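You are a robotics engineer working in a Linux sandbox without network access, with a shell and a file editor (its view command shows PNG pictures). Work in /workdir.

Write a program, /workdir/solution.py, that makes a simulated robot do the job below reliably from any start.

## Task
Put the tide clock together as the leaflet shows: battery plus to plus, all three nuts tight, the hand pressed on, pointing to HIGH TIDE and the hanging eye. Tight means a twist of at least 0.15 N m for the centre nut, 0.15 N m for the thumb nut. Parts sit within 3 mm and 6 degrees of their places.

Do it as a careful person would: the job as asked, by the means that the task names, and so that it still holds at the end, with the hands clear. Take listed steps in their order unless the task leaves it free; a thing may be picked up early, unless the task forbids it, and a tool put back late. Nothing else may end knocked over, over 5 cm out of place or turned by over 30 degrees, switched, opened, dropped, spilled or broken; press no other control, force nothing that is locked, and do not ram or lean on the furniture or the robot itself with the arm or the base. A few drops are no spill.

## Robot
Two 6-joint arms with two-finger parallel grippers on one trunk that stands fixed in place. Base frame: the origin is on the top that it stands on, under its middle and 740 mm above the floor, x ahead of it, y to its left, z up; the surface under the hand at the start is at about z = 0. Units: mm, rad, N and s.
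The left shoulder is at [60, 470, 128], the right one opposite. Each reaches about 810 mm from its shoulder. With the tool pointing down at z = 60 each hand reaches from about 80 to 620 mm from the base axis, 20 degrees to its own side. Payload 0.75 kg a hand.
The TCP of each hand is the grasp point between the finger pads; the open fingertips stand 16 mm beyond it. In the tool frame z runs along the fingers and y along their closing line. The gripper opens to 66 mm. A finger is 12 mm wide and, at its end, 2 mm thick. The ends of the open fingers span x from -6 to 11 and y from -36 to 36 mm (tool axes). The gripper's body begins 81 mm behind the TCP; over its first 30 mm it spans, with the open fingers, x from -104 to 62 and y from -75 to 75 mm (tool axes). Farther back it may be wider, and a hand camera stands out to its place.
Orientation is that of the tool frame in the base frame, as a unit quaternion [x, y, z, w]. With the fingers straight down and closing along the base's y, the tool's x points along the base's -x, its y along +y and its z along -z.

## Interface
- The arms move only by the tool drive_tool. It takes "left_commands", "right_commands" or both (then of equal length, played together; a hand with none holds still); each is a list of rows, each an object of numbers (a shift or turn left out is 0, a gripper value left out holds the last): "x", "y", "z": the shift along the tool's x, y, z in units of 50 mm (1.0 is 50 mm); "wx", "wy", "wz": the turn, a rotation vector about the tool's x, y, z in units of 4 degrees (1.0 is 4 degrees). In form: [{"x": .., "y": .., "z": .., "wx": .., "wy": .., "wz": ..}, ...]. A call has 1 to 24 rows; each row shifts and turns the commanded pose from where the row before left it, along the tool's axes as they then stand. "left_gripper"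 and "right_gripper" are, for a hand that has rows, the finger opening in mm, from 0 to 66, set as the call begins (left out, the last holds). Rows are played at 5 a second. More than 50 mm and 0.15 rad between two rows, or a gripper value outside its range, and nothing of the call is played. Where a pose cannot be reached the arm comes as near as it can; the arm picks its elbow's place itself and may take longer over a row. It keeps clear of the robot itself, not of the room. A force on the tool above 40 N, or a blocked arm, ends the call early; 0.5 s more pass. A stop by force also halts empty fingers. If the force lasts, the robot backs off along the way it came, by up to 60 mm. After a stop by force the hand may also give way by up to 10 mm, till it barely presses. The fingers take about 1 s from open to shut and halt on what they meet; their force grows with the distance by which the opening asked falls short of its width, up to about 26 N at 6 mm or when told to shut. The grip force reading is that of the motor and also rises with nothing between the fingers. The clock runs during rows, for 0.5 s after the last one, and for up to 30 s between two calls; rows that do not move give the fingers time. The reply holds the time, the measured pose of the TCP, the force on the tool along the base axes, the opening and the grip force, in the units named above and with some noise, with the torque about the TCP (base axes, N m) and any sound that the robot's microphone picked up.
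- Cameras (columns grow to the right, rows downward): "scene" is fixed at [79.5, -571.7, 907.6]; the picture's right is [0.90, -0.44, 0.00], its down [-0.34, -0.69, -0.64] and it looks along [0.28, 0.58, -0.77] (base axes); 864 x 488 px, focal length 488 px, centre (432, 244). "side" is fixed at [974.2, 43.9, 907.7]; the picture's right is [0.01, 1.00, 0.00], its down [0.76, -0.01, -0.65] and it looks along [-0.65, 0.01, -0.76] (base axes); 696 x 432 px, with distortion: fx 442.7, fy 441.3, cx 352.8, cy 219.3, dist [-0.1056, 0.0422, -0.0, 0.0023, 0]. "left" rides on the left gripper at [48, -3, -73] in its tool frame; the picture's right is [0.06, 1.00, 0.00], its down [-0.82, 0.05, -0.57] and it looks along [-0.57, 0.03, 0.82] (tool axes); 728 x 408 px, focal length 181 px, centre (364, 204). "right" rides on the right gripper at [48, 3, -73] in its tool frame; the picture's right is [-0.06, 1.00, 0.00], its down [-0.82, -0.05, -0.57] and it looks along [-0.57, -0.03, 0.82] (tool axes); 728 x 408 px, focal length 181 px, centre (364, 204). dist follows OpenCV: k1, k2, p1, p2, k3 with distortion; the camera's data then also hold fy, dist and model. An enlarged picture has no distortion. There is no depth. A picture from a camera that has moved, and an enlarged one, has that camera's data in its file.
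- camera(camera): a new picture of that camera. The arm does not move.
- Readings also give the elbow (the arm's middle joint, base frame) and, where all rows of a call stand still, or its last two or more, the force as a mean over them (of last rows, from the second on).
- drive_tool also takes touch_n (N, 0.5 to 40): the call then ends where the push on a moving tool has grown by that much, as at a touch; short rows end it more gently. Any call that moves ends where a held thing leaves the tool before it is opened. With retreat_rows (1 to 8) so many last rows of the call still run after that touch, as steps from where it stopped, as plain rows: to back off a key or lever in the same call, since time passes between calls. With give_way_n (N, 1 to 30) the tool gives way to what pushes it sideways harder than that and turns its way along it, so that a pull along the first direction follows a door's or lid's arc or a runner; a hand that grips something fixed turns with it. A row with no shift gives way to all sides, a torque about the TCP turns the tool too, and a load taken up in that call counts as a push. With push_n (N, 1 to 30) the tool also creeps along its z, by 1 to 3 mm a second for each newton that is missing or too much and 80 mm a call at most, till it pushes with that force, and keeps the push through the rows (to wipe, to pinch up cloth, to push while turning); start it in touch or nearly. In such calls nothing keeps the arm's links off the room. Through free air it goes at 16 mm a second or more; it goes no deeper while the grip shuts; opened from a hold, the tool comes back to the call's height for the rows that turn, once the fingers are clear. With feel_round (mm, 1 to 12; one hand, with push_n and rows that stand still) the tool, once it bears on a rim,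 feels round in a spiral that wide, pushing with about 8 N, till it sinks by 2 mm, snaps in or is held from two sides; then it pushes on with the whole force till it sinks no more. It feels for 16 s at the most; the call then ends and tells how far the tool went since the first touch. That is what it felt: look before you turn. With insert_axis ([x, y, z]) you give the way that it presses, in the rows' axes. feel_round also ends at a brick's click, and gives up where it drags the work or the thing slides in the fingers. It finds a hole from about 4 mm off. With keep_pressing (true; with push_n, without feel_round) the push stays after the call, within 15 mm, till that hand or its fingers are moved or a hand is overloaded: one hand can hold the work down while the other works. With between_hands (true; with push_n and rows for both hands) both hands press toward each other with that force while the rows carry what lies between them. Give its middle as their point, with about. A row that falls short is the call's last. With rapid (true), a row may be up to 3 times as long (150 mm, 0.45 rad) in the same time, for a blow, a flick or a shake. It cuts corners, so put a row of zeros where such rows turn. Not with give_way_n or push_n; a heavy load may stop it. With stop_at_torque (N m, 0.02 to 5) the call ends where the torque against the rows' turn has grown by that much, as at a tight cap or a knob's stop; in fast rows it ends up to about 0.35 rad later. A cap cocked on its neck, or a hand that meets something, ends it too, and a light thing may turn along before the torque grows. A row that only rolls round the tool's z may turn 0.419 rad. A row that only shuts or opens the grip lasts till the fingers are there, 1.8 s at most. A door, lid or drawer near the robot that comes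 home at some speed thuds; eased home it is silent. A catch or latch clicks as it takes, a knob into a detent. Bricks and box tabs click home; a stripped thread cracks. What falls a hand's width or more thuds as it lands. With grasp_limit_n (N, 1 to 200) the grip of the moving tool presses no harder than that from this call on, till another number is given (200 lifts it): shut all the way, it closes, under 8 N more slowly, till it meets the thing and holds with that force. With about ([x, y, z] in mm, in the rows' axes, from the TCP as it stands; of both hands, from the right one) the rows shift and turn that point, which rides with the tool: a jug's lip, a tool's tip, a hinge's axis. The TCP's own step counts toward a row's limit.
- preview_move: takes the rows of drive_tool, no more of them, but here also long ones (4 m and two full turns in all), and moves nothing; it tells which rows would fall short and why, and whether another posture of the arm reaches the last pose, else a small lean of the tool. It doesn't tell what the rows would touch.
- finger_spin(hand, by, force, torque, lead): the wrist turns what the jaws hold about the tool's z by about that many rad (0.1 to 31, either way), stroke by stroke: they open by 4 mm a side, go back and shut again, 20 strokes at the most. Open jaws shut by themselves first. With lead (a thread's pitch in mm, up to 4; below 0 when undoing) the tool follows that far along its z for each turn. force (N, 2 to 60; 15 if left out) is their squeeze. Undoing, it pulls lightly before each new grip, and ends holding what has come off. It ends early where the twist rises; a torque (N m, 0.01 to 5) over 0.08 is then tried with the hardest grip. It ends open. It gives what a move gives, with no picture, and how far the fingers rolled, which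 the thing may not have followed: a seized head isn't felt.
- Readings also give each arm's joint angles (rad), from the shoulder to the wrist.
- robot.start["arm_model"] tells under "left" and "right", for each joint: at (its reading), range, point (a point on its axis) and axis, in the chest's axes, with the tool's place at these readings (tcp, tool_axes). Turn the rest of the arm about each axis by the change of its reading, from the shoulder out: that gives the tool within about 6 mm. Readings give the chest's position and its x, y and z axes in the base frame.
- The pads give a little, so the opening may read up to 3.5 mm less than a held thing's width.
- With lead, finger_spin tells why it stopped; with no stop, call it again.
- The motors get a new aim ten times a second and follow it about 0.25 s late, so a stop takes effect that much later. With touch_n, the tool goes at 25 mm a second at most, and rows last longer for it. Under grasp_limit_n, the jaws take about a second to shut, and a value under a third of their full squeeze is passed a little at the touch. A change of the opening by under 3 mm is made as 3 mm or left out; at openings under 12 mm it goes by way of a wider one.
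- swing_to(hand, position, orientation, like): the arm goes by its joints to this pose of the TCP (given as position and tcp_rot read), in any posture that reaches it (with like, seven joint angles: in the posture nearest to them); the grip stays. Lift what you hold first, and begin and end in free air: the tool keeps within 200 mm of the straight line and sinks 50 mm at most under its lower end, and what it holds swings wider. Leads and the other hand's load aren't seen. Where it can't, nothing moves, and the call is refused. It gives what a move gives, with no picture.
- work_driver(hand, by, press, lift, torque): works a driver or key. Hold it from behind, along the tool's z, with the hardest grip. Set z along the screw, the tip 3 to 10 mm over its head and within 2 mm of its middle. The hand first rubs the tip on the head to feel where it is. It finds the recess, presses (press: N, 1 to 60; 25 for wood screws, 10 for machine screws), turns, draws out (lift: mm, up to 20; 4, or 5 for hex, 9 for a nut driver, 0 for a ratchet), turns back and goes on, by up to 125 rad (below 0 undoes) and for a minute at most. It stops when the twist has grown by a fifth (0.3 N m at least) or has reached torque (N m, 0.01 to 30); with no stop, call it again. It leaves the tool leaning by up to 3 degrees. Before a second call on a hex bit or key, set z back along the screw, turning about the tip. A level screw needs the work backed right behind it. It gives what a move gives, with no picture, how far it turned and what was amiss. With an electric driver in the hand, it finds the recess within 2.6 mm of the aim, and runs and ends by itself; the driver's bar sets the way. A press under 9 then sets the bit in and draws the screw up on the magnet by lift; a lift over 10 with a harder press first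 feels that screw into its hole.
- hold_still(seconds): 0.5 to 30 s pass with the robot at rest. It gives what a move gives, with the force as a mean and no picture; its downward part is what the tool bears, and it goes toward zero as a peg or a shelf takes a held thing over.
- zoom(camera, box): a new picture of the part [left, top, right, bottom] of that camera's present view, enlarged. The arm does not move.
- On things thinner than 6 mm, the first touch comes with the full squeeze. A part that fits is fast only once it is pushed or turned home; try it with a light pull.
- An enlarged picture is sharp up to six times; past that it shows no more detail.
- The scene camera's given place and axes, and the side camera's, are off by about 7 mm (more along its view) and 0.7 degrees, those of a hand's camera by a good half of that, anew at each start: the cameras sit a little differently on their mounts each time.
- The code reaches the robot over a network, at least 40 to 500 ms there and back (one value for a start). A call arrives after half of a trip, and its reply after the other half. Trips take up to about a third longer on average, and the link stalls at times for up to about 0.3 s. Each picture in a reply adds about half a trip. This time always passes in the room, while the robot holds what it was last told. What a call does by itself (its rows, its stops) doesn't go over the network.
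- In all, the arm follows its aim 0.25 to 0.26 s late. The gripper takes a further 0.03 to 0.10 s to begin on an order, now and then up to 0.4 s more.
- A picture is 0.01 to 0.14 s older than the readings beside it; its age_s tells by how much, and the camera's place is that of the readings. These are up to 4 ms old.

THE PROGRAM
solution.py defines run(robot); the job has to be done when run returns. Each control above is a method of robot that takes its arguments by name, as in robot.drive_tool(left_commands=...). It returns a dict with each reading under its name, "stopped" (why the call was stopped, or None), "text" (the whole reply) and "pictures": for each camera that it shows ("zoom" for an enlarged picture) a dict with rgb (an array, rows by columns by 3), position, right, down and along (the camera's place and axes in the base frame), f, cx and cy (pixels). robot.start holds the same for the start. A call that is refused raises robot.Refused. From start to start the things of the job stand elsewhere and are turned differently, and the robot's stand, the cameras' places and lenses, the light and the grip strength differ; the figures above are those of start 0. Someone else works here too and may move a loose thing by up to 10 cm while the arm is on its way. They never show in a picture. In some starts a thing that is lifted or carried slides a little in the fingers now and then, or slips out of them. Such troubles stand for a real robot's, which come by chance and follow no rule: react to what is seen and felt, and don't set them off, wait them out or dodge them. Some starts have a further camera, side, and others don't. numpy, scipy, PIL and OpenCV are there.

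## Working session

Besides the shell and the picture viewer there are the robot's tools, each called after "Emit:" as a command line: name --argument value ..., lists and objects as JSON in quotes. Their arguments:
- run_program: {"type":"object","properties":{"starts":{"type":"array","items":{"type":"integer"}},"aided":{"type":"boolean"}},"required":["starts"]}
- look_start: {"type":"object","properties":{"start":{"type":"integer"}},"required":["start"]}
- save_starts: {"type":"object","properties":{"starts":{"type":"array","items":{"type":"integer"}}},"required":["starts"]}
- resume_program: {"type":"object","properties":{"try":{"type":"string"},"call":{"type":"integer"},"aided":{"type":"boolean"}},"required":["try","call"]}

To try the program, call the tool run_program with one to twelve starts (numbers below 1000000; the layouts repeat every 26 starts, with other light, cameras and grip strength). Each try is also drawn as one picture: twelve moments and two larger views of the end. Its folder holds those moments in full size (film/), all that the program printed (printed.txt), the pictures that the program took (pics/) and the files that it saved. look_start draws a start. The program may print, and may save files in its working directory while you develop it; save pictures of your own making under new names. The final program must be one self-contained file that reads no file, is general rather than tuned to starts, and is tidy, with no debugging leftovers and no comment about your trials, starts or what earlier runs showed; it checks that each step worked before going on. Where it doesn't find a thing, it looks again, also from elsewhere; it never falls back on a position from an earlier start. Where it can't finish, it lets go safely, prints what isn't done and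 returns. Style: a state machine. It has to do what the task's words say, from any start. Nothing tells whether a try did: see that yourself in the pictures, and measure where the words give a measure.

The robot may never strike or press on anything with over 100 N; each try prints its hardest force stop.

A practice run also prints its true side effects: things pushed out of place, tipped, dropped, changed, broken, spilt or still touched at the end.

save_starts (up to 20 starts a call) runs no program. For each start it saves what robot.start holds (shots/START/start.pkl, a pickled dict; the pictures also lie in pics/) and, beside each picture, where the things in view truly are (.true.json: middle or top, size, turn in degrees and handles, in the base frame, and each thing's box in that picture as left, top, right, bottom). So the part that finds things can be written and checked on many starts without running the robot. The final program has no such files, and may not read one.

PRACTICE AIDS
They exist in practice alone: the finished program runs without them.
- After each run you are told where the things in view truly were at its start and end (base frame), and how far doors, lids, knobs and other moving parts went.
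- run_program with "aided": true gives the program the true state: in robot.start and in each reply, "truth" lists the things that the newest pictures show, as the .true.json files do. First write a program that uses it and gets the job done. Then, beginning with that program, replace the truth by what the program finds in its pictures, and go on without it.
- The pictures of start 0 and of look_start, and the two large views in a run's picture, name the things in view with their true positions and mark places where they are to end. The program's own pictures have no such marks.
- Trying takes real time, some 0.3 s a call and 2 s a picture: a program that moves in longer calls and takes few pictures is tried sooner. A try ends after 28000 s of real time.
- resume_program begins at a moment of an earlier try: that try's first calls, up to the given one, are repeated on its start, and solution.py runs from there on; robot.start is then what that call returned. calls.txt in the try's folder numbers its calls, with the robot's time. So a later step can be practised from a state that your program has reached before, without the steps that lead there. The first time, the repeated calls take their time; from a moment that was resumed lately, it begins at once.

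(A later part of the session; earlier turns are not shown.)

```bash
cd /workdir && cat src/c_shapes.py src/d_parts.py
```

```text
# ------------------------------------------------------------------ shapes
# Each part's origin is under its middle (or its spindle); x points to the
# hanging eye once it is mounted. The battery's z runs to its plus end.

STUD_Y, STUD_TOP, POST_TOP, BACK_TOP, BOARD_TOP = 69.0, 70.0, 48.0, 18.0, 8.0


def back_shape():
    s = Shape(3)
    s.circle(80, BACK_TOP)
    s.cylinder(80, 0, BACK_TOP)
    s.spacing = 1.5
    s.circle(11, 7, (89, 0), (-2, 2))
    s.cylinder(11, 0, 7, (89, 0))
    for half in (22.4, 25.4):
        for z in (BACK_TOP, 23):
            s.rectangle(9 - half, 9 + half, -half, half, z)
    s.box(-35, -23, -25.4, 25.4, 0, 22)
    for way in (1, -1):
        wall, clip, contact = (sorted(way * np.array(span)) for span in ((22.4, 25.4), (15, 21), (25.4, 28.6)))
        s.box(9 + wall[0], 9 + wall[1], -25.4, 25.4, 0, 23)
        s.box(-16.4, 34.4, *wall, 0, 23)
        post = (0, way * STUD_Y)
        s.drum(6, BACK_TOP, POST_TOP, post)
        s.flank(2.9, POST_TOP, STUD_TOP - 2, post)
        s.cylinder(2.9, 0, STUD_TOP - 1, post)
        s.circle(1.95, STUD_TOP, post)
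        for z in (BACK_TOP, 22):
            s.line((-29 + way * 6, -14, z), (-29 + way * 6, 14, z))
        for x in (-39.3, -21.8):
            s.box(x, x + 3.1, *clip, 0, 29.2)
            for y in clip:
                s.line((x, y, 29.2), (x + 3.1, y, 29.2))
        for z in (BACK_TOP, 29.2):
            s.line((-39.3, clip[0], z), (-39.3, clip[1], z))
        s.box(-35, -23, *contact, 0, 30.8)
        for y, z in ((28.6, BACK_TOP), (28.6, 30.8), (25.4, 22)):
            s.line((-35, way * y, z), (-23, way * y, z))
    return s


def battery_shape(r=7, l=25, band=11.45):
    s = Shape(1)
    s.drum(r, -l, l)
    s.circle(r, band)
    return s


def movement_shape(a=22, h=19.5, r1=3.76, h1=38, r2=2.78, h2=43, r3=1.6, h3=50):
    s = Shape(1.5)
    s.box(9 - a, 9 + a, -a, a, 0, h)
    for z in (0, h):
        s.rectangle(9 - a, 9 + a, -a, a, z)
    for x in (9 - a, 9 + a):
        for y in (-a, a):
            s.line((x, y, 0), (x, y, h))
    s.spacing = 0.8
    s.circle(r1, 30)
    for radius, z0, z1 in ((r1, h + 5, h1), (r2, h1 + 1.5, h2), (r3, h2, h3 - 1)):
        s.flank(radius, z0, z1)
        s.cylinder(radius, 0, z1)
    s.circle(r2, h2)
    s.circle(r3, h3 - 1)
    return s


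def dial_shape(R=49, r1=45.75, r2=32.2, t=3.2, rh=10.5, h=11, rb=4.25, t0=32.1, t1=45.7, tw=6.8):
    s = Shape(3)
    for radius in (R, r1, r2):
        s.circle(radius, t)
    s.cylinder(R, 0, t)
    s.spacing = 0.8
    s.drum(rh, t, h)
    s.circle(rb, h)
    s.outline([(t1, tw), (t0, 0), (t1, -tw), (t1, tw)], t)
    return s


def nut_shape(R, h, rb):
    s = Shape(0.8)
    s.circle(R, h)
    s.circle(rb, h)
    s.flank(R + 0.1, 1, h)
    s.cylinder(R, 0, h)
    s.spacing = 1.6
    s.circle(R, 0.8)
    return s


def hand_shape(R=7, h=9.9, t=1.8, w0=3.73, w1=0.62, w2=3.3, w3=4.93, L=40, B=16):
    s = Shape(0.8)
    s.circle(R, h)
    s.flank(R, t, h)
    s.cylinder(R, 0, h)
    s.box(-B, L, -0.5, 0.5, 0, t)
    s.line((-B, -w3, t), (-B, w3, t))
    for way in (1, -1):
        s.circle(R, 0, arc=sorted((way * 0.6, way * 2.6)))
        s.line((7, way * w0, t), (L, way * w1, t))
        s.line((-7, way * w2, t), (-B, way * w3, t))
    return s


def rim_shape(ri=50.9, ro=54, rl=54.6, h=38, hl=38, z0=0.8, re=10.05, he=38, hb=30.3, rb=3.4, w=8.85):
    s = Shape(3)
    for radius, z in ((ri, h), (ri, z0), (ro, z0)):
        s.circle(radius, z)
    s.cylinder(ro, z0, h, bore=ri)
    s.cylinder(rl, hl - 1, hl, bore=ri)
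    for way in (1, -1):
        angle, ear = way * np.pi / 2, (0, way * STUD_Y)
        s.spacing = 3
        s.circle(rl, hl, arc=(angle + 0.2, angle + np.pi - 0.2))
        s.spacing = 1
        s.circle(rb, he, ear)
        s.cylinder(re, hb, he, ear, rb)
        s.box(-w, w, *sorted((way * 52, way * 64)), hb, he)
        for z in (hb, he):
            s.circle(re, z, ear, (angle - 2.1, angle + 2.1))
            for x in (-w, w):
                s.line((x, way * 55, z), (x, way * 62, z))
    return s


def finger_shape(opening):
    """Both fingers in the tool's frame: wedges that widen from their tips."""
    s = Shape(0.7)
    for way in (1, -1):
        y = opening / 2
        s.line((8.55, way * y, 16), (-1.7, way * y, 16))
        s.line((-1.7, way * y, 16), (-6.47, way * (y + 0.33), -9))
        s.line((8.55, way * (y + 1), 16), (13.7, way * (y + 11.5), -9))
        s.solids.append(Solid([(0, 0, 1, 16), (0, -way, 0, -y), (0, way, 0.42, y + 7.7),
                               (1, 0, 0.21, 11.9), (-1, 0, 0.19, 4.7)]))
        s.box(-15, 40, *sorted((way * (y + 1), way * (y + 35))), -90, -52)
    s.box(-104, 20, -75, 75, -120, -70)
    return s


def leaflet_shape():
    """The leaning sheet and the room behind it, from the middle of its lower edge."""
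    s = Shape(8)
    s.line((0, -210, 0), (0, 210, 0))
    s.spacing = 1
    for y in (-210, 210):
        s.line((0, y, 0), (12, y, 20))
    s.solids.append(Solid([(-0.866, 0, 0.5, 0), (1, 0, 0, 175), (0, 1, 0, 210), (0, -1, 0, 210), (0, 0, 1, 265)]))
    return s


def board_shape():
    s = Shape(8)
    s.box(-130, 130, -135, 135, -10, BOARD_TOP)
    for border in (0, 8):
        s.rectangle(border - 130, 130 - border, border - 135, 135 - border, BOARD_TOP)
    return s


def dial_stand_shape():
    s = Shape(8)
    s.cylinder(20, -20, 0)
    return s


def stand_shape():
    """The robot's pole and the feet of its arms."""
    s = Shape(8)
    s.cylinder(24, 0, 1000)
    s.cylinder(46, 0, 55)
    for shoulder in SHOULDER.values():
        s.cylinder(105, 0, 15, shoulder[:2])
        s.cylinder(65, 0, 170, shoulder[:2])
    return s


@lru_cache
def gripper_points(opening):
    """Points on the gripper's hull in the tool's frame, and the room each should keep."""
    points = [(x, way * (opening / 2 + y), 16 - up)
              for up in (0, 4, 8, 14, 20, 28, 36, 46, 58, 72, 86) for way in (1, -1)
              for x in np.linspace(-6 - 0.15 * up, 9 + 0.21 * up + max(up - 58, 0) / 2, 4)
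              for y in np.linspace(0, 2 + 0.42 * up, 2 + up // 25)]
    points += [(x, y, z) for x in np.linspace(-104, 62, 7) for y in np.linspace(-75, 75, 7)
               for z in (-81, -140) if z == -81 or abs(y) == 75 or x in (-104, 62)]
    points = np.array(points)
    return points, np.minimum(0.1 * (16 - points[:, 2]), 10)


# ------------------------------------------------------------------- parts

def pointing_down(p, yaw=0.0, lean=0.0):
    """A tool pose; the camera looks along `yaw`, and `lean` raises the fingers that way."""
    return upright(p, yaw) @ DOWN @ spin(Y, -lean)


def angles(count):
    return np.arange(count) * 2 * np.pi / count


def ring(radius, z, arc=(0, 360), count=16):
    a = np.linspace(*arc, count, endpoint=False) * DEG
    return np.c_[radius * np.cos(a), radius * np.sin(a), 0 * a + z]


def grid(xs, ys, zs):
    return np.array([(x, y, z) for x in xs for y in ys for z in zs], float)


class Thing:
    """Something on the table. Its pose T is None while it is unknown or in a hand."""

    def __init__(self, name, shape, extent, T=None):
        self.name, self.shape, self.extent, self.T = name, shape, extent, T


class Grasp:
    """Fingertips at a point of the part, closing on so many mm."""

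    def __init__(self, point, yaw, lean, width, rest=np.eye(4), ahead=2.0):
        self.T = rest @ pointing_down(np.add(point, 5 * abs(np.sin(lean)) * Z), yaw, lean) @ shift(-ahead, 0, -16)
        self.lean, self.width = abs(lean), width


class Part(Thing):
    """A thing that can be recognised: by its edges, and by patches of colour.

    `face` is the middle of the side seen from above, `level` its usual height
    over the table, and `attitudes` are the ways in which the part may lie.
    """

    def __init__(self, name, shape, extent, face, level, attitudes, patches, grasps=(), seats=(), entry=0.0):
        super().__init__(name, shape, extent)
        self.face, self.level, self.attitudes, self.patches = np.array(face, float), level, attitudes, patches
        self.grasps, self.seats, self.entry = grasps, seats, entry
        self.in_hand, self.seat, self.mounted = None, None, False
        self.is_nut = name.endswith("nut")

    @property
    def spot(self):
        return apply(self.T, self.face)

    def lying(self, spot, yaw):
        """The part's pose when it lies flat on the ground at a spot."""
        T = self.attitudes[0] @ shift(*-self.face)
        return upright(spot - apply(T, self.shape.points)[:, 2].min() * Z, yaw) @ T

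    def at_rest(self, T):
        """A fitted pose cleared of its noise: the roll of a lying cylinder, a slight tilt."""
        flat = self.attitudes[0]
        if abs(flat[2, 2]) < 0.5:
            T = max((T @ spin(Z, a) for a in angles(180)), key=lambda U: (U @ inv(flat))[2, 2])
        if tilt_of(T @ inv(flat)) > 5 * DEG:
            return T
        return upright(apply(T, self.face), yaw_of(T @ inv(flat))) @ flat @ shift(*-self.face)


LEANS = np.radians([0, 10, -10, 20, -20, 32, -32])
FLAT = [spin(Z, a) for a in angles(36)]
MOVEMENT_TOP = BACK_TOP + 19.5
PIN_TOP = BACK_TOP + 50


def make_board():
    def border(out):
        return np.r_[grid([-130 - out, 130 + out], range(-120, 121, 40), [BOARD_TOP]),
                     grid(range(-120, 121, 40), [-135 - out, 135 + out], [BOARD_TOP])]

    return Part("board", board_shape(), 190, (0, 0, BOARD_TOP), BOARD_TOP, [spin(Z, a) for a in angles(120)[:60]],
                [("-table", border(-14)), ("table", border(9))])


def make_leaflet():
    return Part("leaflet", leaflet_shape(), 380, (0, 0, 0), 0, [spin(Z, a * DEG) for a in range(-30, 31, 2)],
                [("-table", grid([12, 30], range(-195, 196, 30), [0])), ("table", grid([-8], range(-195, 196, 30), [0])),
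                 *(("table", grid([0, 10, 20], [y], [0])) for y in (-236, 236))])


def make_back():
    return Part("back", back_shape(), 105, (0, 0, BACK_TOP), BACK_TOP, FLAT,
                [("wood", ring(73, BACK_TOP)), ("-wood", ring(98, BACK_TOP)), ("-table", ring(8, 7) + 89 * X),
                 ("-wood", grid([-29], [-18, -9, 0, 9, 18], [22]))])


def make_battery():
    rest = spin(Y, -np.pi / 2)
    return Part("battery", battery_shape(), 27, (0, 0, 0), 12, [T @ inv(rest) for T in FLAT],
                [("blue", grid([0], [-3, 3], range(-21, 8, 7))), ("red", grid([0], [-3, 3], [16, 21]))],
                [Grasp((x, 0, -4), yaw, lean, 14, rest) for x in (0, -18, 18) for yaw in angles(2) for lean in LEANS],
                [upright((-29, 0, 29), -np.pi / 2) @ inv(rest)], entry=10)


def make_movement():
    return Part("movement", movement_shape(), 52, (9, 0, 19.5), 25, FLAT,
                [("dark", grid([-8, 9, 26], [-17, 17], [19.5])), ("warm", ring(2.5, 33, count=8)),
                 *(("grey", ring(18.5, 19.5, (a, a + 90), 4) + 9 * X) for a in range(0, 360, 90))],
                [Grasp((9, 0, 9.5), yaw, lean, 44) for yaw in angles(4) for lean in LEANS],
                [shift(z=BACK_TOP)], entry=5)


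def make_dial():
    return Part("dial", dial_shape(), 51, (0, 0, 3.2), 21, FLAT,
                [("blue", np.r_[ring(36, 3.2, (20, 85), 6), ring(36, 3.2, (-20, -85), 6)]),
                 ("warm", ring(36, 3.2, (100, 270))), ("light", ring(17, 3.2)), ("red", grid([40, 43], [0], [3.2]))],
                [Grasp((0, 0, 4.5), yaw, 0, 21) for yaw in angles(24)],
                [shift(z=MOVEMENT_TOP)], entry=PIN_TOP - MOVEMENT_TOP)


def make_nut(name, radius, height, bore, tint, place, tip):
    tilts = [np.eye(4)] + [spin(Z, a) @ spin(Y, tilt * DEG) for tilt in (24, 45) for a in angles(8)]
    return Part(name, nut_shape(radius, height, bore), 19, (0, 0, height), height + 4, tilts,
                [(tint, ring(8, height)), ("-table", ring(8, height))],
                [Grasp((0, 0, 3), yaw, lean, 2 * radius + 0.5, ahead=0) for yaw in angles(24) for lean in LEANS],
                [upright(place, a) for a in angles(24)], entry=tip - place[2])


def make_hand():
    return Part("hand", hand_shape(), 41, (0, 0, 1.8), 7, [spin(Z, a) for a in angles(48)],
                [("red", grid([-13, 12, 17, 22, 27], [0], [1.8])), ("red", ring(3, 5, count=6)),
                 ("-red", grid([17, 22, 27], [-7, 7], [1.8])), ("-blue", ring(13, 1.8))],
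                [Grasp((0, 0, 2.5), yaw, lean, 14) for yaw in angles(2) for lean in LEANS],
                [shift(z=61)], entry=PIN_TOP - 61)


def make_rim():
    walls = [a + half for a in np.radians([0, 25, -25, 50, -50]) for half in angles(2)]
    return Part("rim", rim_shape(), 88, (0, 0, 38), 45, FLAT[:18],
                [("brass", ring(52.7, 38, count=24)), ("warm", grid([-6, 6], [-72, -62, 62, 72], [38])),
                 ("-brass", ring(15, 38))],
                [Grasp((52.7 * np.cos(a), 52.7 * np.sin(a), 26), a + np.pi / 2 + half, lean, 3.5)
                 for a in walls for half in angles(2) for lean in LEANS],
                [upright(BACK_TOP * Z, a) for a in angles(2)], entry=STUD_TOP - POST_TOP)


def make_parts():
    """The loose parts in the leaflet's order."""
    return [make_battery(), make_movement(), make_dial(),
            make_nut("centre nut", 10.95, 11, 4.33, "grey", (0, 0, MOVEMENT_TOP + 11), PIN_TOP),
            make_hand(), make_rim(),
            *(make_nut("thumb nut", 11.47, 13, 3.32, "warm", (0, y, POST_TOP + 8), STUD_TOP)
              for y in (-STUD_Y, STUD_Y))]
```

```bash
cd /workdir && cat src/d_search.py src/e_arm.py
```

```text
# ------------------------------------------------------- recognising things

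TABLE_LOW, TABLE_HIGH = np.array([-30, -620]), np.array([700, 740])


def ramp(x, a, b):
    return np.clip((x - a) / (b - a), 0, 1)


def tint(name, rgb, level):
    """How well colours, from 0 to 1, answer to a name; `level` is the table's brightness."""
    if name[0] == "-":
        return 1 - tint(name[1:], rgb, level)
    r, g, b = np.moveaxis(np.log(rgb + 8), -1, 0)
    red, yellow, light = r - g, g - b, rgb[..., 1] / level
    return {"table": lambda: ramp(yellow - red, 0.06, 0.13) * ramp(red, 0.06, 0.01) * ramp(light, 1.75, 1.5),
            "grey": lambda: ramp(abs(yellow - red), 0.2, 0.1) * ramp(abs(red + yellow - 0.1), 0.4, 0.25),
            "red": lambda: ramp(red - yellow, 0.15, 0.4),
            "blue": lambda: ramp(red + yellow, 0, -0.15),
            "warm": lambda: np.maximum(ramp(red + yellow, 0.22, 0.42) * ramp(yellow, 0.12, 0.24), ramp(r, 5.4, 5.5)),
            "brass": lambda: np.maximum(ramp(yellow - red, 0.15, 0.3) * ramp(yellow, 0.22, 0.35), ramp(g, 5.4, 5.5)),
            "wood": lambda: ramp(red, 0.17, 0.28) * ramp(abs(yellow - red), 0.3, 0.17),
            "dark": lambda: ramp(light, 1.05, 0.65),
            "light": lambda: ramp(light, 0.85, 1.15)}[name]()


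def table_level(view):
    rgb = view.smooth[::6, ::6].reshape(-1, 3)
    green = rgb[tint("table", rgb, 255) > 0.5, 1]
    return np.median(np.r_[green[green > 50], np.full(100, 120.0)])


class TopView:
    """A view redrawn as seen from above, true to scale at one height. Rows run along x."""

    def __init__(self, view, level, cell, low=None, high=None):
        if low is None:
            corners = view.on_level(grid([0, 1], [0, 1], [0])[:, :2] * view.size, level)[:, :2]
            low, high = (np.clip(c, TABLE_LOW, TABLE_HIGH) for c in (corners.min(0), corners.max(0)))
        x, y = np.meshgrid(*(np.arange(a, b + cell, cell) for a, b in zip(low, high)), indexing="ij")
        self.points = np.dstack([x, y, 0 * x + level])
        pixels = view.project(self.points).astype(np.float32)
        blur = 0.4 * cell * view.f / max(view.T[2, 3] - level, 60)
        source = cv2.GaussianBlur(view.smooth, (0, 0), blur) if blur > 0.8 else view.smooth
        self.rgb = cv2.remap(source, pixels, None, cv2.INTER_LINEAR, borderMode=cv2.BORDER_REPLICATE)
        u, v = np.meshgrid(*(np.arange(0, n, 8) for n in view.size))
        clear = view.shows(view.on_level(np.c_[u.ravel(), v.ravel()], level), border=-1).reshape(u.shape)
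        self.shown = cv2.remap(clear.astype(np.float32), pixels / 8, None, cv2.INTER_LINEAR) > 0.99

    def edges(self, directions=8):
        """For each direction across an edge, how clearly such an edge passes near each cell."""
        gx, gy = (cv2.Sobel(self.rgb, cv2.CV_32F, *order, scale=1 / 8) for order in ((0, 1), (1, 0)))
        xx, yy, xy = ((a * b).sum(2) for a, b in ((gx, gx), (gy, gy), (gx, gy)))
        power = xx + yy + 1e-6
        clear = self.shown * power / (power + 12)
        return [cv2.dilate(clear * ramp(((xx - yy) * np.cos(a) + 2 * xy * np.sin(a)) / power, 0.55, 0.9),
                           np.ones((2, 2))) for a in angles(directions)]


def likely_poses(view, part, count):
    """Where the part's outline and colours match best: (score, [poses]) for each place."""
    cell = max(1.25, part.extent / 60)
    top, level = TopView(view, part.level, cell), table_level(view)
    pad = int(part.extent * 1.2 / cell) + 2
    layers = top.edges() + [np.where(top.shown, tint(name, top.rgb, level), 0.25) for name, _ in part.patches]
    layers = np.pad(np.array(layers, np.float32), ((0, 0), (pad, pad), (pad, pad)))

    def probes(attitude):
        T = attitude @ shift(*-part.face)
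        points, tangents = part.shape.seen_from(apply(inv(T), 1e4 * Z))
        near = np.abs((points - part.face) @ part.attitudes[0][2, :3]) < 6
        some = np.flatnonzero(near)[np.linspace(0, near.sum() - 1, 48).astype(int)]
        along = tangents[some] @ T[:2, :3].T
        direction = np.round(np.arctan2(along[:, 0], -along[:, 1]) * 8 / np.pi).astype(int) % 8
        groups = [(direction, points[some])] + [(np.full(len(p), 8 + i), p) for i, (_, p) in enumerate(part.patches)]
        return [np.c_[layer, np.round(apply(T, p)[:, :2] / cell).astype(int) + pad] @ strides for layer, p in groups]

    def scores(cells, templates):
        return np.array([np.prod([flat[cells[:, None] + group].mean(1) + 0.1 for group in groups], axis=0)
                         for groups in templates])

    flat, strides = layers.ravel(), np.array(layers.strides) // 4
    templates = [probes(attitude) for attitude in part.attitudes]
    rng = np.random.default_rng(0)
    blend = [rng.choice(np.concatenate(group), 64) for group in zip(*templates)]
    rough = top.shown[::2, ::2].astype(np.float32)
    rough[rough > 0] = scores(2 * np.argwhere(rough) @ strides[1:], [blend])[0]
    peaks = np.argwhere((rough > 0) & (rough == cv2.dilate(rough, np.ones((5, 5)))))
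    peaks = 2 * peaks[np.argsort(-rough[tuple(peaks.T)])[:40]]
    around = np.argwhere(np.ones((9, 9))) - 4
    places = np.clip((peaks[:, None] + around).reshape(-1, 2), 0, np.array(top.shown.shape) - 1)
    if top.shown.sum() < 12000:
        places = np.argwhere(top.shown)
    table = scores(places @ strides[1:], templates)
    found = []
    while len(found) < count and table.size and table.max() > 0:
        near = norm(places - places[table.max(0).argmax()], axis=1) < 8
        ranks = np.argsort(-table[:, near].max(1))[:5]
        spots = top.points[tuple(places[near][table[ranks][:, near].argmax(1)].T)]
        found.append((table.max(), [shift(*p) @ part.attitudes[i] @ shift(*-part.face) for i, p in zip(ranks, spots)]))
        table[:, near] = 0
    return found


def colour_match(views, part, T):
    """How well the part's patches show their colours, from 0 to 1."""
    marks = []
    for name, patch in part.patches:
        points = apply(T, patch)
        seen = [tint(name, v.sample(v.project(points)), table_level(v))[v.shows(points)] for v in views]
        marks.append((np.concatenate(seen).sum() + 0.25) / (sum(map(len, seen)) + 0.5))
    return np.prod(ramp(np.array(marks), -0.15, 0.6))


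def jittered(T, mm, degrees, count=6):
    """T and some poses around it, for a fit to start from."""
    steps = np.random.default_rng(0).normal(size=(count, 6)) * np.repeat([mm, degrees * DEG], 3)
    return [T] + [nudge(T, step) for step in steps]


def best_fit(views, part, guesses, prior=spread(8, 12), reach=4.0):
    """The fit from any of the guesses that edges and colours bear out best, and its mark."""
    fits = [fit(views, part.shape, guess, prior, reach) for guess in guesses]
    marks = [f.count / (f.count / max(f.share, 1e-3) + 15) * colour_match(views, part, f.T) for f in fits]
    return fits[np.argmax(marks)], max(marks)


def candidates(views, part, count=6):
    """Poses at which the views may show the part, the best first, with their marks."""
    places = [(score, view, poses) for view in views for score, poses in likely_poses(view, part, 4)]
    places.sort(key=lambda place: -place[0])
    found = []
    for score, view, poses in places[:count]:
        if score > 0.3 * places[0][0]:
            f, mark = best_fit([view], part, poses, spread(4, 8), max(4, part.extent / 18))
            found.append((mark * score ** 0.25, f.T))
    found.sort(key=lambda entry: -entry[0])
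    return [(mark, T) for i, (mark, T) in enumerate(found)
            if all(norm((apply(T, part.face) - apply(U, part.face))[:2]) > 16 for _, U in found[:i])]


# -------------------------------------------------------------------- arms

CAMERA_MOUNT = {"left": pose(turn([-0.48981, -0.46165, 1.4598]), [47.6, -2.85, -73]),
                "right": pose(turn([-0.46949, -0.49722, 1.57475]), [47.6, 2.85, -73])}
CAMERA_F, CAMERA_SIZE = 181.0, np.array([728, 408])
ERROR_SIZES = np.r_[10, 3, 2, 0.005, 0.012, 0.012,       # the arm's foot
                    0.008, 0.04, 0.04, 0.04,             # zeros of the elbow and wrist joints
                    5, 5, 5, 0.006, 0.006, 0.006]        # the camera on its mount
ROW_NAMES, ROW_UNITS = ("x", "y", "z", "wx", "wy", "wz"), np.repeat([50, 4 * DEG], 3)
OPEN, RUN_UP, SAG = 66, 26, 4
WIGGLE = np.array([0.02, 0, 0, 0.02, 0, 0.02])


def above(T, height):
    """A tool pose raised within the plane of its fingers."""
    return shift(*height * unit(Z - T[2, 1] * T[:3, 1])) @ T


class Trouble(Exception):
    """A step did not work out; the state machine decides how to go on."""


class Arm:
    """One arm with its camera. Poses are true ones: the readings, corrected by calibration."""

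    def __init__(self, robot, side, obstacles):
        self.robot, self.side, self.obstacles = robot, side, obstacles
        self.other, self.held, self.adrift, self.parked = None, None, True, False
        self.set_errors(np.zeros(len(ERROR_SIZES)))
        self.note(robot.start)
        self.aim = self.q
        self.home = pointing_down(SHOULDER[side] + (260, 0, 110))

    # ---- where it is

    def set_errors(self, errors):
        foot = shift(*SHOULDER[self.side])
        self.errors = errors
        self.base = nudge(foot, errors[:6]) @ inv(foot)
        self.zeros = np.r_[0, 0, errors[6:10]]
        self.mount = nudge(np.eye(4), errors[10:]) @ CAMERA_MOUNT[self.side]

    def tool_at(self, q):
        return self.base @ forward(self.side, q + self.zeros)

    @property
    def tool(self):
        return self.tool_at(self.q)

    def joints_for(self, T):
        q = inverse(self.side, inv(self.base) @ T)
        return q - self.zeros if q is not None and within_limits(q - self.zeros) else None

    def note(self, reply):
        """Take the readings; the tool's pose sharpens the coarser joint angles."""
        def read(name):
            return np.array(reply[f"{self.side}_{name}"], float)

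        q = np.delete(read("joint angles"), 2) * JOINT_SIGNS[self.side]
        T = forward(self.side, q)
        weights = np.repeat([0.04, 2.5], 3)
        miss = np.r_[read("position") - T[:3, 3],
                     rotvec(Rotation.from_quat(read("tcp_rot")).as_matrix() @ T[:3, :3].T)]
        J = jacobian(self.side, q, T[:3, 3]) * weights[:, None]
        self.q = q + np.linalg.solve(J.T @ J + np.eye(6), J.T @ (miss * weights))
        self.opening, self.force = float(read("grip_width")), read("wrist_force")

    def call(self, control, **arguments):
        try:
            reply = getattr(self.robot, control)(**arguments)
        except self.robot.Refused as refusal:
            raise Trouble(f"{control} was refused: {refusal}")
        if f"{self.side}_position" in reply:
            for arm in (self, self.other):
                arm.note(reply)
                if reply["stopped"]:
                    arm.aim, arm.adrift = arm.q, True
        return reply

    # ---- keeping clear

    def clearance(self, T, opening, ignore=(), load=None):
        """The least room in mm around the gripper, the forearm and the load."""
        q = self.joints_for(T)
        if q is None:
            return -np.inf
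        points, room = gripper_points(round(opening))
        elbow, wrist = (F[:3, 3] for F in link_frames(self.side, q)[1:3])
        points = np.r_[apply(T, points), np.linspace(elbow, wrist, 9)]
        room = np.r_[room, np.full(9, 45)]
        if load is not None:
            points, room = np.r_[points, apply(T, load)], np.r_[room, np.zeros(len(load))]
        least = (points[:, 2] - room).min()
        for thing in self.obstacles:
            if thing.T is not None and thing not in ignore:
                near = norm(points - thing.T[:3, 3], axis=1) < thing.extent + room + 40
                if near.any():
                    gaps = thing.shape.distance(apply(inv(thing.T), points[near]))
                    least = min(least, (gaps - room[near]).min())
        return least

    def steps(self, a, b, mm, angle):
        """Joint positions from a to b, so close that no step exceeds mm or angle."""
        count = 1
        while True:
            path = np.linspace(a, b, count + 1)
            poses = [forward(self.side, q) for q in path]
            moves = np.array([between(A, B) for A, B in zip(poses, poses[1:])])
            excess = max(norm(moves[:, :3], axis=1).max() / mm, norm(moves[:, 3:], axis=1).max() / angle,
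                         np.abs(b - a).max() / count / (2 * angle))
            if excess <= 1:
                return list(path[1:])
            count = max(count + 1, int(count * excess))

    def route(self, T):
        """Waypoints to T that keep clear of everything: straight, over the top, or round."""
        load = apply(self.held.in_hand, self.held.shape.points[::6]) if self.held else None

        def room(q):
            return self.clearance(self.tool_at(q), self.opening, load=load)

        def raised(P, height):
            inward = unit((SHOULDER[self.side] - P[:3, 3]) * [1, 1, 0])
            tries = (self.joints_for(shift(*(pull * inward + max(height - P[2, 3], 0) * Z)) @ P)
                     for pull in (0, 25, 60, 120))
            return next((q for q in tries if q is not None), None)

        goal = self.joints_for(T)
        if goal is None:
            return None
        here = np.clip(self.q, JOINT_LOW + 1e-3, JOINT_HIGH - 1e-3)
        needed = min(22, room(here) - 2, room(goal) - 2)
        ends = [[], *([raised(self.tool, z), raised(T, z)] for z in (140, 220))]
        routes = ends + [[a, via, b] for a, b in ends[1:]
                         for via in (np.r_[a[:5], b[5]], np.r_[b[:5], a[5]], self.joints_for(self.home))
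                         if a is not None and b is not None]
        for vias in routes:
            stops = [here, *(q for q in vias if q is not None), goal]
            if all(room(q) > needed for a, b in zip(stops, stops[1:]) for q in self.steps(a, b, 25, 0.25)):
                return stops[1:]
        return None

    # ---- moving

    def drive(self, aims, opening=None, **options):
        """Command these joint positions, one per row. Returns why it stopped, if it did."""
        poses = [forward(self.side, q) for q in (self.aim, *aims)]
        rows = [dict(zip(ROW_NAMES, (between(A, B) / ROW_UNITS).tolist())) for A, B in zip(poses, poses[1:])]
        if opening is not None:
            options[f"{self.side}_gripper"] = float(opening)
        for first in range(0, len(rows), 24):
            reply = self.call("drive_tool", **{f"{self.side}_commands": rows[first:first + 24]}, **options)
            stopped = reply["stopped"] or ("out of reach" if "out of reach" in reply["text"] else None)
            if stopped or "push_n" in options:
                self.aim, self.adrift = self.q, True
                return stopped
        self.aim = aims[-1]

    def swing(self, q):
        """A move by the joints, after which the commanded pose is known for sure."""
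        T = forward(self.side, q)
        reply = self.call("swing_to", hand=self.side, position=T[:3, 3].tolist(),
                          orientation=Rotation.from_matrix(T[:3, :3]).as_quat().tolist(),
                          like=np.insert(q * JOINT_SIGNS[self.side], 2, 0).tolist())
        if not reply["stopped"]:
            self.aim, self.adrift = q, False
        return reply["stopped"]

    def travel(self, T, rest=2):
        """Go through free air to T and rest there for so many rows; the other arm makes room."""
        if T is not self.home:
            self.other.park()
        route, self.parked = self.route(T), False
        if route is None:
            raise Trouble(f"the {self.side} arm has no free way to {T[:3, 3].round()}")
        path = [q for a, b in zip([self.q, *route], route) for q in self.steps(a, b, 42, 0.13)]
        stopped = self.swing(path[0]) if self.adrift else None
        stopped = stopped or self.drive(self.steps(self.aim, path[0], 42, 0.13) + path[1:] + path[-1:] * rest)
        if stopped:
            raise Trouble(f"the {self.side} arm was stopped: {stopped}")

    def park(self):
        if not self.parked or self.tool[2, 3] < self.home[2, 3] - 60:
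            self.travel(self.home, rest=0)
            self.parked = True

    def straight(self, a, b, mm):
        """Joint positions that take the tool in a straight line from a to b."""
        A = forward(self.side, a)
        move = between(A, forward(self.side, b))
        count = int(max(norm(move[:3]) / mm, norm(move[3:]) / 0.1)) + 1
        path = [inverse(self.side, nudge(A, move * i / count)) for i in range(1, count)]
        return [q for q in path if q is not None] + [b]

    def reach(self, T):
        q = self.joints_for(T)
        if q is None:
            raise Trouble(f"the {self.side} arm can't reach {T[:3, 3].round()}")
        return q

    def rise(self, height, rest=0):
        """Draw straight back, the way the fingers came."""
        top = self.reach(above(self.tool, height))
        return self.drive(self.straight(self.aim, top, 12) + [top] * rest)

    def descend(self, T, trail, beyond=0.0):
        """Come down onto T from above, with the command ahead by what the joints trail."""
        top, goal = (self.reach(above(T, height)) + trail for height in (RUN_UP, -beyond))
        run_in = self.straight(self.aim, top, 15) + [top + WIGGLE, top + WIGGLE, top + WIGGLE / 2, top]
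        return self.drive(run_in + self.straight(top, goal, 4) + [goal] * 2)

    def lower(self, T, tolerance, tries=4):
        """Bring the tool to T. The joints stick, so a miss is mended by coming down anew."""
        goal = self.reach(T)
        trail = self.reach(above(T, SAG)) - goal
        for i in range(tries):
            if self.descend(T, trail):
                raise Trouble(f"the {self.side} hand ran into something")
            if np.all(np.abs(between(T, self.tool)[:3]) < tolerance):
                break
            trail = trail + np.clip(goal - self.q, -0.03, 0.03) / (1 + i / 2)
        return trail

    def bear(self, force):
        """Lean the command into what the tool stands on until it is pressed down with so many N."""
        for _ in range(5):
            missing = min(force - self.force[2], 12)
            if missing < 2:
                break
            rates = jacobian(self.side, self.q, apply(forward(self.side, self.q), 12 * Z))[2] / 1000
            aim = self.aim - missing * rates / JOINT_STIFFNESS
            if self.drive([*np.linspace(self.aim, aim, 4)[1:], aim, aim]):
                break

    def press(self, force, rows=5, seek=None):
        """Push straight down with so many N, feeling round for a hole `seek` mm wide."""
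        options = {"insert_axis": (-forward(self.side, self.aim)[:3, :3].T @ self.base[2, :3]).tolist()}
        if seek:
            options["feel_round"] = seek
        return self.drive([self.aim] * rows, push_n=force, **options)

    def grip(self, opening, rows=3):
        self.drive([self.aim] * rows, opening)

    # ---- looking

    def picture(self, box):
        low = np.clip(np.round(box[:2]), 0, CAMERA_SIZE - 40)
        high = np.clip(np.round(box[2:]), low + 40, CAMERA_SIZE)
        reply = self.call("zoom", camera=self.side, box=[int(edge) for edge in (*low, *high)])
        view = View(reply["pictures"]["zoom"])
        q = inverse(self.side, view.T @ inv(CAMERA_MOUNT[self.side]))
        view.q = self.q if q is None else q
        view.arm, view.fingers = self, finger_shape(self.opening)
        return self.place(view)

    def place(self, view):
        """Give a picture its camera's pose, by the present calibration."""
        view.tool = self.tool_at(view.q)
        view.T = view.tool @ self.mount
        view.screens = [(view.fingers, view.tool, 1.0 if self.errors.any() else 8.0)]
        return view

    def look(self, points, margin):
        """An enlarged picture of these points and so many mm around them."""
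        c = apply(inv(self.tool @ self.mount), np.atleast_2d(points))
        depth = np.maximum(c[:, 2:], 30)
        low = (CAMERA_F * (c[:, :2] - margin) / depth).min(0)
        high = (CAMERA_F * (c[:, :2] + margin) / depth).max(0)
        middle, half = (low + high + CAMERA_SIZE) / 2, np.maximum((high - low) / 2, CAMERA_SIZE / 12)
        return self.picture(np.r_[middle - half, middle + half])

    def vantage(self, point, distance, yaw, lean=0.0, aside=0.0):
        """The tool pose from which the camera sees a point clear of the fingers."""
        T = pointing_down(0 * Z, yaw, lean)
        return shift(*(point - apply(T, self.mount[:3, 3] + distance * unit(np.array([-0.22, aside, 1]))))) @ T
```

```bash
cd /workdir && cat src/f_calib.py src/g_bench.py
```

```text
# ------------------------------------------------------------- calibration

class Sighting:
    """A shape's pose in the camera's frame, with weights for a least-squares fit."""

    def __init__(self, view, found):
        self.q, self.T = view.q, inv(view.T) @ found.T
        doubt = np.linalg.inv(found.information + spread(100, 100)) + np.linalg.inv(spread(0.12, 0.05))
        self.weights = np.linalg.cholesky(np.linalg.inv(doubt)).T

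    def misses(self, camera, T):
        return self.weights @ between(T, camera @ self.T)


def sight_fingers(arm, rng):
    view = arm.look(apply(arm.tool, [(3, -40, 8), (3, 40, 8)]), 14)
    view.screens = []
    fits = [fit([view], view.fingers, view.tool @ shift(*rng.normal(size=3) * 4), spread(8, 0.4), 5)
            for _ in range(20)]
    found = max(fits, key=lambda f: f.count)
    return Sighting(view, found) if found.share > 0.85 else None


def sight_back(view, back, rng):
    guesses = [back.T] + [T for _, poses in likely_poses(view, back, 1) for T in poses[:3]]
    for mm, degrees in ((0, 0), (3, 2), (8, 4)):
        starts = [nudge(T, rng.normal(size=6) * np.repeat([mm, degrees * DEG], 3)) for T in guesses * (1 + mm // 2)]
        found = max((fit([view], back.shape, T, spread(15, 4), 6) for T in starts), key=lambda f: f.count)
        found = max((fit([view], back.shape, T, spread(50, 20)) for T in jittered(found.T, 1.5, 1, 3)),
                    key=lambda f: f.count)
        if found.share > 0.78 and found.count > 200:
            return Sighting(view, found)
    return None


def fit_errors(arm, fingers, sightings, back, freedom):
    """Fit the arm's errors so that all its pictures agree on where the back is."""
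    def moved(x):
        return back @ upright((freedom * x[0], freedom * x[1], 0), freedom * x[2] / 200)

    def misses(x):
        arm.set_errors(x[3:] * ERROR_SIZES)
        T = moved(x)
        return np.concatenate([x, fingers.misses(arm.mount, np.eye(4)),
                               *(s.misses(arm.tool_at(s.q) @ arm.mount, T) for s in sightings)])

    x = least_squares(misses, np.r_[0, 0, 0, arm.errors / ERROR_SIZES], loss="soft_l1", f_scale=2,
                      max_nfev=15, ftol=1e-4).x
    misfit = np.abs(misses(x)[len(x) + 6:]).reshape(-1, 6).max(1)
    return moved(x), misfit


def calibration_poses(arm, point):
    """Free poses that look at the point, each as unlike the ones before as can be."""
    draws = np.random.default_rng(0).uniform([190, -np.pi, -0.15, -0.25], [330, np.pi, 0.7, 0.25], (400, 4))
    poses = [T for T in (arm.vantage(point, *draw) for draw in draws)
             if (q := arm.joints_for(T)) is not None and 0.45 < q[4] < 1.85 and abs(q[3]) < 1.2 and q[2] > 0.7
             and T[2, 3] > 125 and arm.clearance(T, OPEN) > 35]
    joints = np.array([arm.joints_for(T) for T in poses]).reshape(-1, 6) * [3, 1.5, 1.5, 1, 1, 0.5]
    gaps = 10 - norm(joints - np.median(joints, axis=0), axis=1)
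    for _ in poses:
        best = gaps.argmax()
        gaps = np.minimum(gaps, norm(joints - joints[best], axis=1))
        yield poses[best]


# --------------------------------------------------------------- the bench

SURVEY_SPOTS = {"right": [(x, -220, 0) for x in (510, 320, 130)],
                "left": [(x, 420, 0) for x in (130, 320, 510)] + [(x, 120, 0) for x in (510, 320, 130)]}


class Bench:
    """The arms, the things on the table, and the ways of finding out where they are."""

    def __init__(self, robot):
        self.stand = Thing("stand", stand_shape(), 2000, np.eye(4))
        self.dial_stand = Thing("dial's stand", dial_stand_shape(), 55)
        self.leaflet, self.back = make_leaflet(), make_back()
        self.boards, self.parts = [make_board(), make_board()], make_parts()
        self.things = [self.stand, self.dial_stand, self.leaflet, self.back, *self.boards, *self.parts]
        self.arms = left, right = [Arm(robot, side, self.things) for side in ("left", "right")]
        left.other, right.other = right, left
        self.views = []

    def lookalikes(self, part):
        """The other loose nuts: from afar one may be taken for another."""
        nuts = [nut for nut in self.parts if nut.is_nut and not nut.mounted]
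        return [nut for nut in nuts if part in nuts and nut is not part and nut.T is not None]

    def screen(self, views, target):
        """Mark in the views what the other known things cover."""
        open_to_view = (target, self.dial_stand, *self.boards, *self.lookalikes(target))
        covers = [(t.shape, t.T, 1.5) for t in self.things if t.T is not None and t not in open_to_view]
        for view in views:
            view.screens = view.screens[:1] + covers
            held = view.arm.held
            if held and held is not target:
                view.screens.append((held.shape, view.tool @ held.in_hand, 1.5))
        return views

    def peer(self, target, spot, radius, distance, aside=0.0):
        """Take a camera to where it has a clear view of the spot, and look."""
        arms = sorted(self.arms, key=lambda arm: norm(spot - SHOULDER[arm.side]))
        for lean, farther, arm, turned in product((0, 0.25, 0.5), (1, 1.35, 1.8), arms,
                                                  (0, 0.6, -0.6, 1.2, -1.2, 2, -2)):
            way = spot - SHOULDER[arm.side]
            T = arm.vantage(spot, distance * farther, np.arctan2(way[1], way[0]) + turned, lean, aside)
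            eye = apply(T, arm.mount[:3, 3])
            if (arm.clearance(T, OPEN) > 25 and not self.stand.shape.hides(spot[None], eye, -10)[0]
                    and arm.route(T)):
                arm.travel(T, rest=4)
                return self.screen([arm.look(spot, radius)], target)[0]
        raise Trouble(f"no camera can get a view of {spot.round()}")

    def survey(self):
        """Picture the whole table from high up."""
        self.views = []
        for arm in self.arms[::-1]:
            high = shift(z=90) @ arm.home
            arm.travel(high, rest=0)
            for spot in SURVEY_SPOTS[arm.side]:
                for lean, yaw in product((0, 0.2, 0.4, 0.6), (0, np.pi, 0.5, -0.5, 1, -1)):
                    T = arm.vantage(np.array(spot), 400, yaw, lean)
                    if arm.clearance(T, OPEN) > 25 and arm.joints_for(T)[4] < 2:
                        arm.travel(T, rest=3)
                        self.views.append(arm.picture(np.array([182, 0, 546, 204])))
                        break
            arm.travel(high, rest=0)

    def find(self, thing, least=0.3):
        """Place a thing by the survey alone."""
        thing.T = next((T for mark, T in candidates(self.screen(self.views, thing), thing, 6 + 6 * thing.is_nut)
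                        if mark > least and not self.claims(thing, T)), None)

    def claims(self, part, T):
        """The lookalikes that are thought to lie at this pose."""
        return [nut for nut in self.lookalikes(part) if norm((nut.spot - apply(T, part.face))[:2]) < 18]

    def find_fixture(self, thing, least):
        self.find(thing, least)
        if thing.T is None:
            raise Trouble(f"the {thing.name} isn't to be seen")
        thing.T = upright(thing.T[:3, 3] * [1, 1, 0], yaw_of(thing.T))

    def chart(self):
        """Place all things that aren't mounted yet by the survey, the big ones first."""
        loose = sorted((part for part in self.parts if not part.mounted), key=lambda part: -part.extent)
        for part in loose:
            part.T = None
        for view in self.views:
            view.arm.place(view)
        self.find_fixture(self.leaflet, 0.5)
        for board, (_, T) in zip(self.boards, candidates(self.views, self.boards[0], 10)):
            board.T = upright(T[:3, 3] * [1, 1, 0], yaw_of(T))
        for part in loose:
            self.find(part)

    def calibrate(self, arm, freedom):
        """Look at the fingers, then at the back from all sides, and fit the arm's errors."""
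        rng = np.random.default_rng(0)
        back, fingers, sightings = self.back, None, []
        for _, T in zip(range(16), calibration_poses(arm, back.spot)):
            if len(sightings) == 9:
                break
            if not arm.route(T):
                continue
            arm.travel(T, rest=4)
            fingers = fingers or sight_fingers(arm, rng)
            view = arm.look(back.spot, 100 if sightings else 130)
            sighting = sight_back(view, back, rng)
            if fingers and sighting:
                sightings.append(sighting)
                back.T, misfits = fit_errors(arm, fingers, sightings, back.T, freedom)
        if len(sightings) < 5:
            raise Trouble(f"the {arm.side} arm could not be calibrated")

    def inspect(self, part, guess):
        """Look closely, from two sides, where a part is thought to be. Its pose, if it is there."""
        spot = apply(guess, part.face)
        aside = 0.28 + 0.008 * max(arm.held.extent if arm.held else 0 for arm in self.arms)
        views = [self.peer(part, spot, part.extent + 14, 150 + part.extent, way * aside) for way in (-1, 1)]
        guesses = [guess] + [T for view in views for _, poses in likely_poses(view, part, 1) for T in poses]
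        found, _ = best_fit(views, part, guesses)
        found, mark = best_fit(views, part, jittered(found.T, 2, 6))
        each = min(fit([view], part.shape, found.T, spread(0.5, 1), 1).share for view in views)
        return part.at_rest(found.T) if mark > 0.5 and each > 0.45 else None

    def leads(self, part):
        """Where to look for a part: where it was, around there, all over the table."""
        if part.T is not None:
            yield part.T
            for aside in (-0.1, 0.1):
                view = self.peer(part, part.spot, 120 + part.extent, 330, aside)
                yield from (T for mark, T in candidates([view], part)[:2] if mark > 0.2)
        yield from (nut.T for nut in self.lookalikes(part))
        self.survey()
        self.chart()
        yield from (T for _, T in candidates(self.screen(self.views, part), part, 10)[:3])

    def locate(self, part):
        for guess in self.leads(part):
            T = self.inspect(part, guess)
            if T is not None:
                for nut in self.claims(part, T):
                    nut.T = part.T
                part.T = T
                return
        part.T = None
        raise Trouble(f"the {part.name} isn't to be seen")

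    def glance(self, arm, thing, prior, strays=(0,)):
        """Fit a thing anew from where the arm now stands. Tells whether it is still there."""
        views = self.screen([arm.look(thing.spot, thing.extent + 4)], thing)
        for offsets in ((0,), strays):
            fits = [fit(views, thing.shape, shift(x, y) @ thing.T, prior, 3.5) for x in offsets for y in offsets]
            found = max(fits, key=lambda f: f.count)
            if found.share > 0.7:
                break
        if found.share > 0.5:
            thing.T = thing.at_rest(found.T)
        return found.share > 0.5

    def follow_back(self, arm):
        """The back slides easily, so it is looked at before each step that depends on it."""
        return self.glance(arm, self.back, spread((3, 3, 0.3), (0.1, 0.1, 3)), range(-15, 16, 5))

    def watch_load(self, arm):
        """See how the held part sits between the fingers."""
        part = arm.held
        expected = arm.tool @ part.in_hand
        view = arm.look(apply(expected, part.shape.points), 8)
        expected = view.tool @ part.in_hand
        fits = [fit([view], part.shape, T, spread(3, 4), 3, expected=expected) for T in jittered(expected, 1.5, 3)]
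        found = max(fits, key=lambda f: f.count)
        if found.share > 0.4:
            part.in_hand = inv(view.tool) @ found.T
        return found.share > 0.4

    def free_spots(self, radius):
        """Level places where the survey saw nothing and nothing is known to be."""
        tops = [TopView(view, 4, 2, TABLE_LOW, TABLE_HIGH) for view in self.screen(self.views, None)]
        points = tops[0].points
        nearest = np.argmin([norm(points - view.T[:3, 3], axis=2) + 1e4 * ~top.shown
                             for view, top in zip(self.views, tops)], axis=0)
        plain = np.choose(nearest, [top.shown & (np.max(top.edges(), axis=0) < 0.6) for top in tops])
        room = 2 * cv2.distanceTransform(np.pad(plain, 1).astype(np.uint8), cv2.DIST_L2, 5)[1:-1, 1:-1]
        spots = points[::8, ::8][room[::8, ::8] > radius] * [1, 1, 0]
        for board in self.boards:
            if board.T is not None:
                spots[board.shape.distance(apply(inv(board.T), spots)) < 0, 2] = BOARD_TOP
        return spots
```

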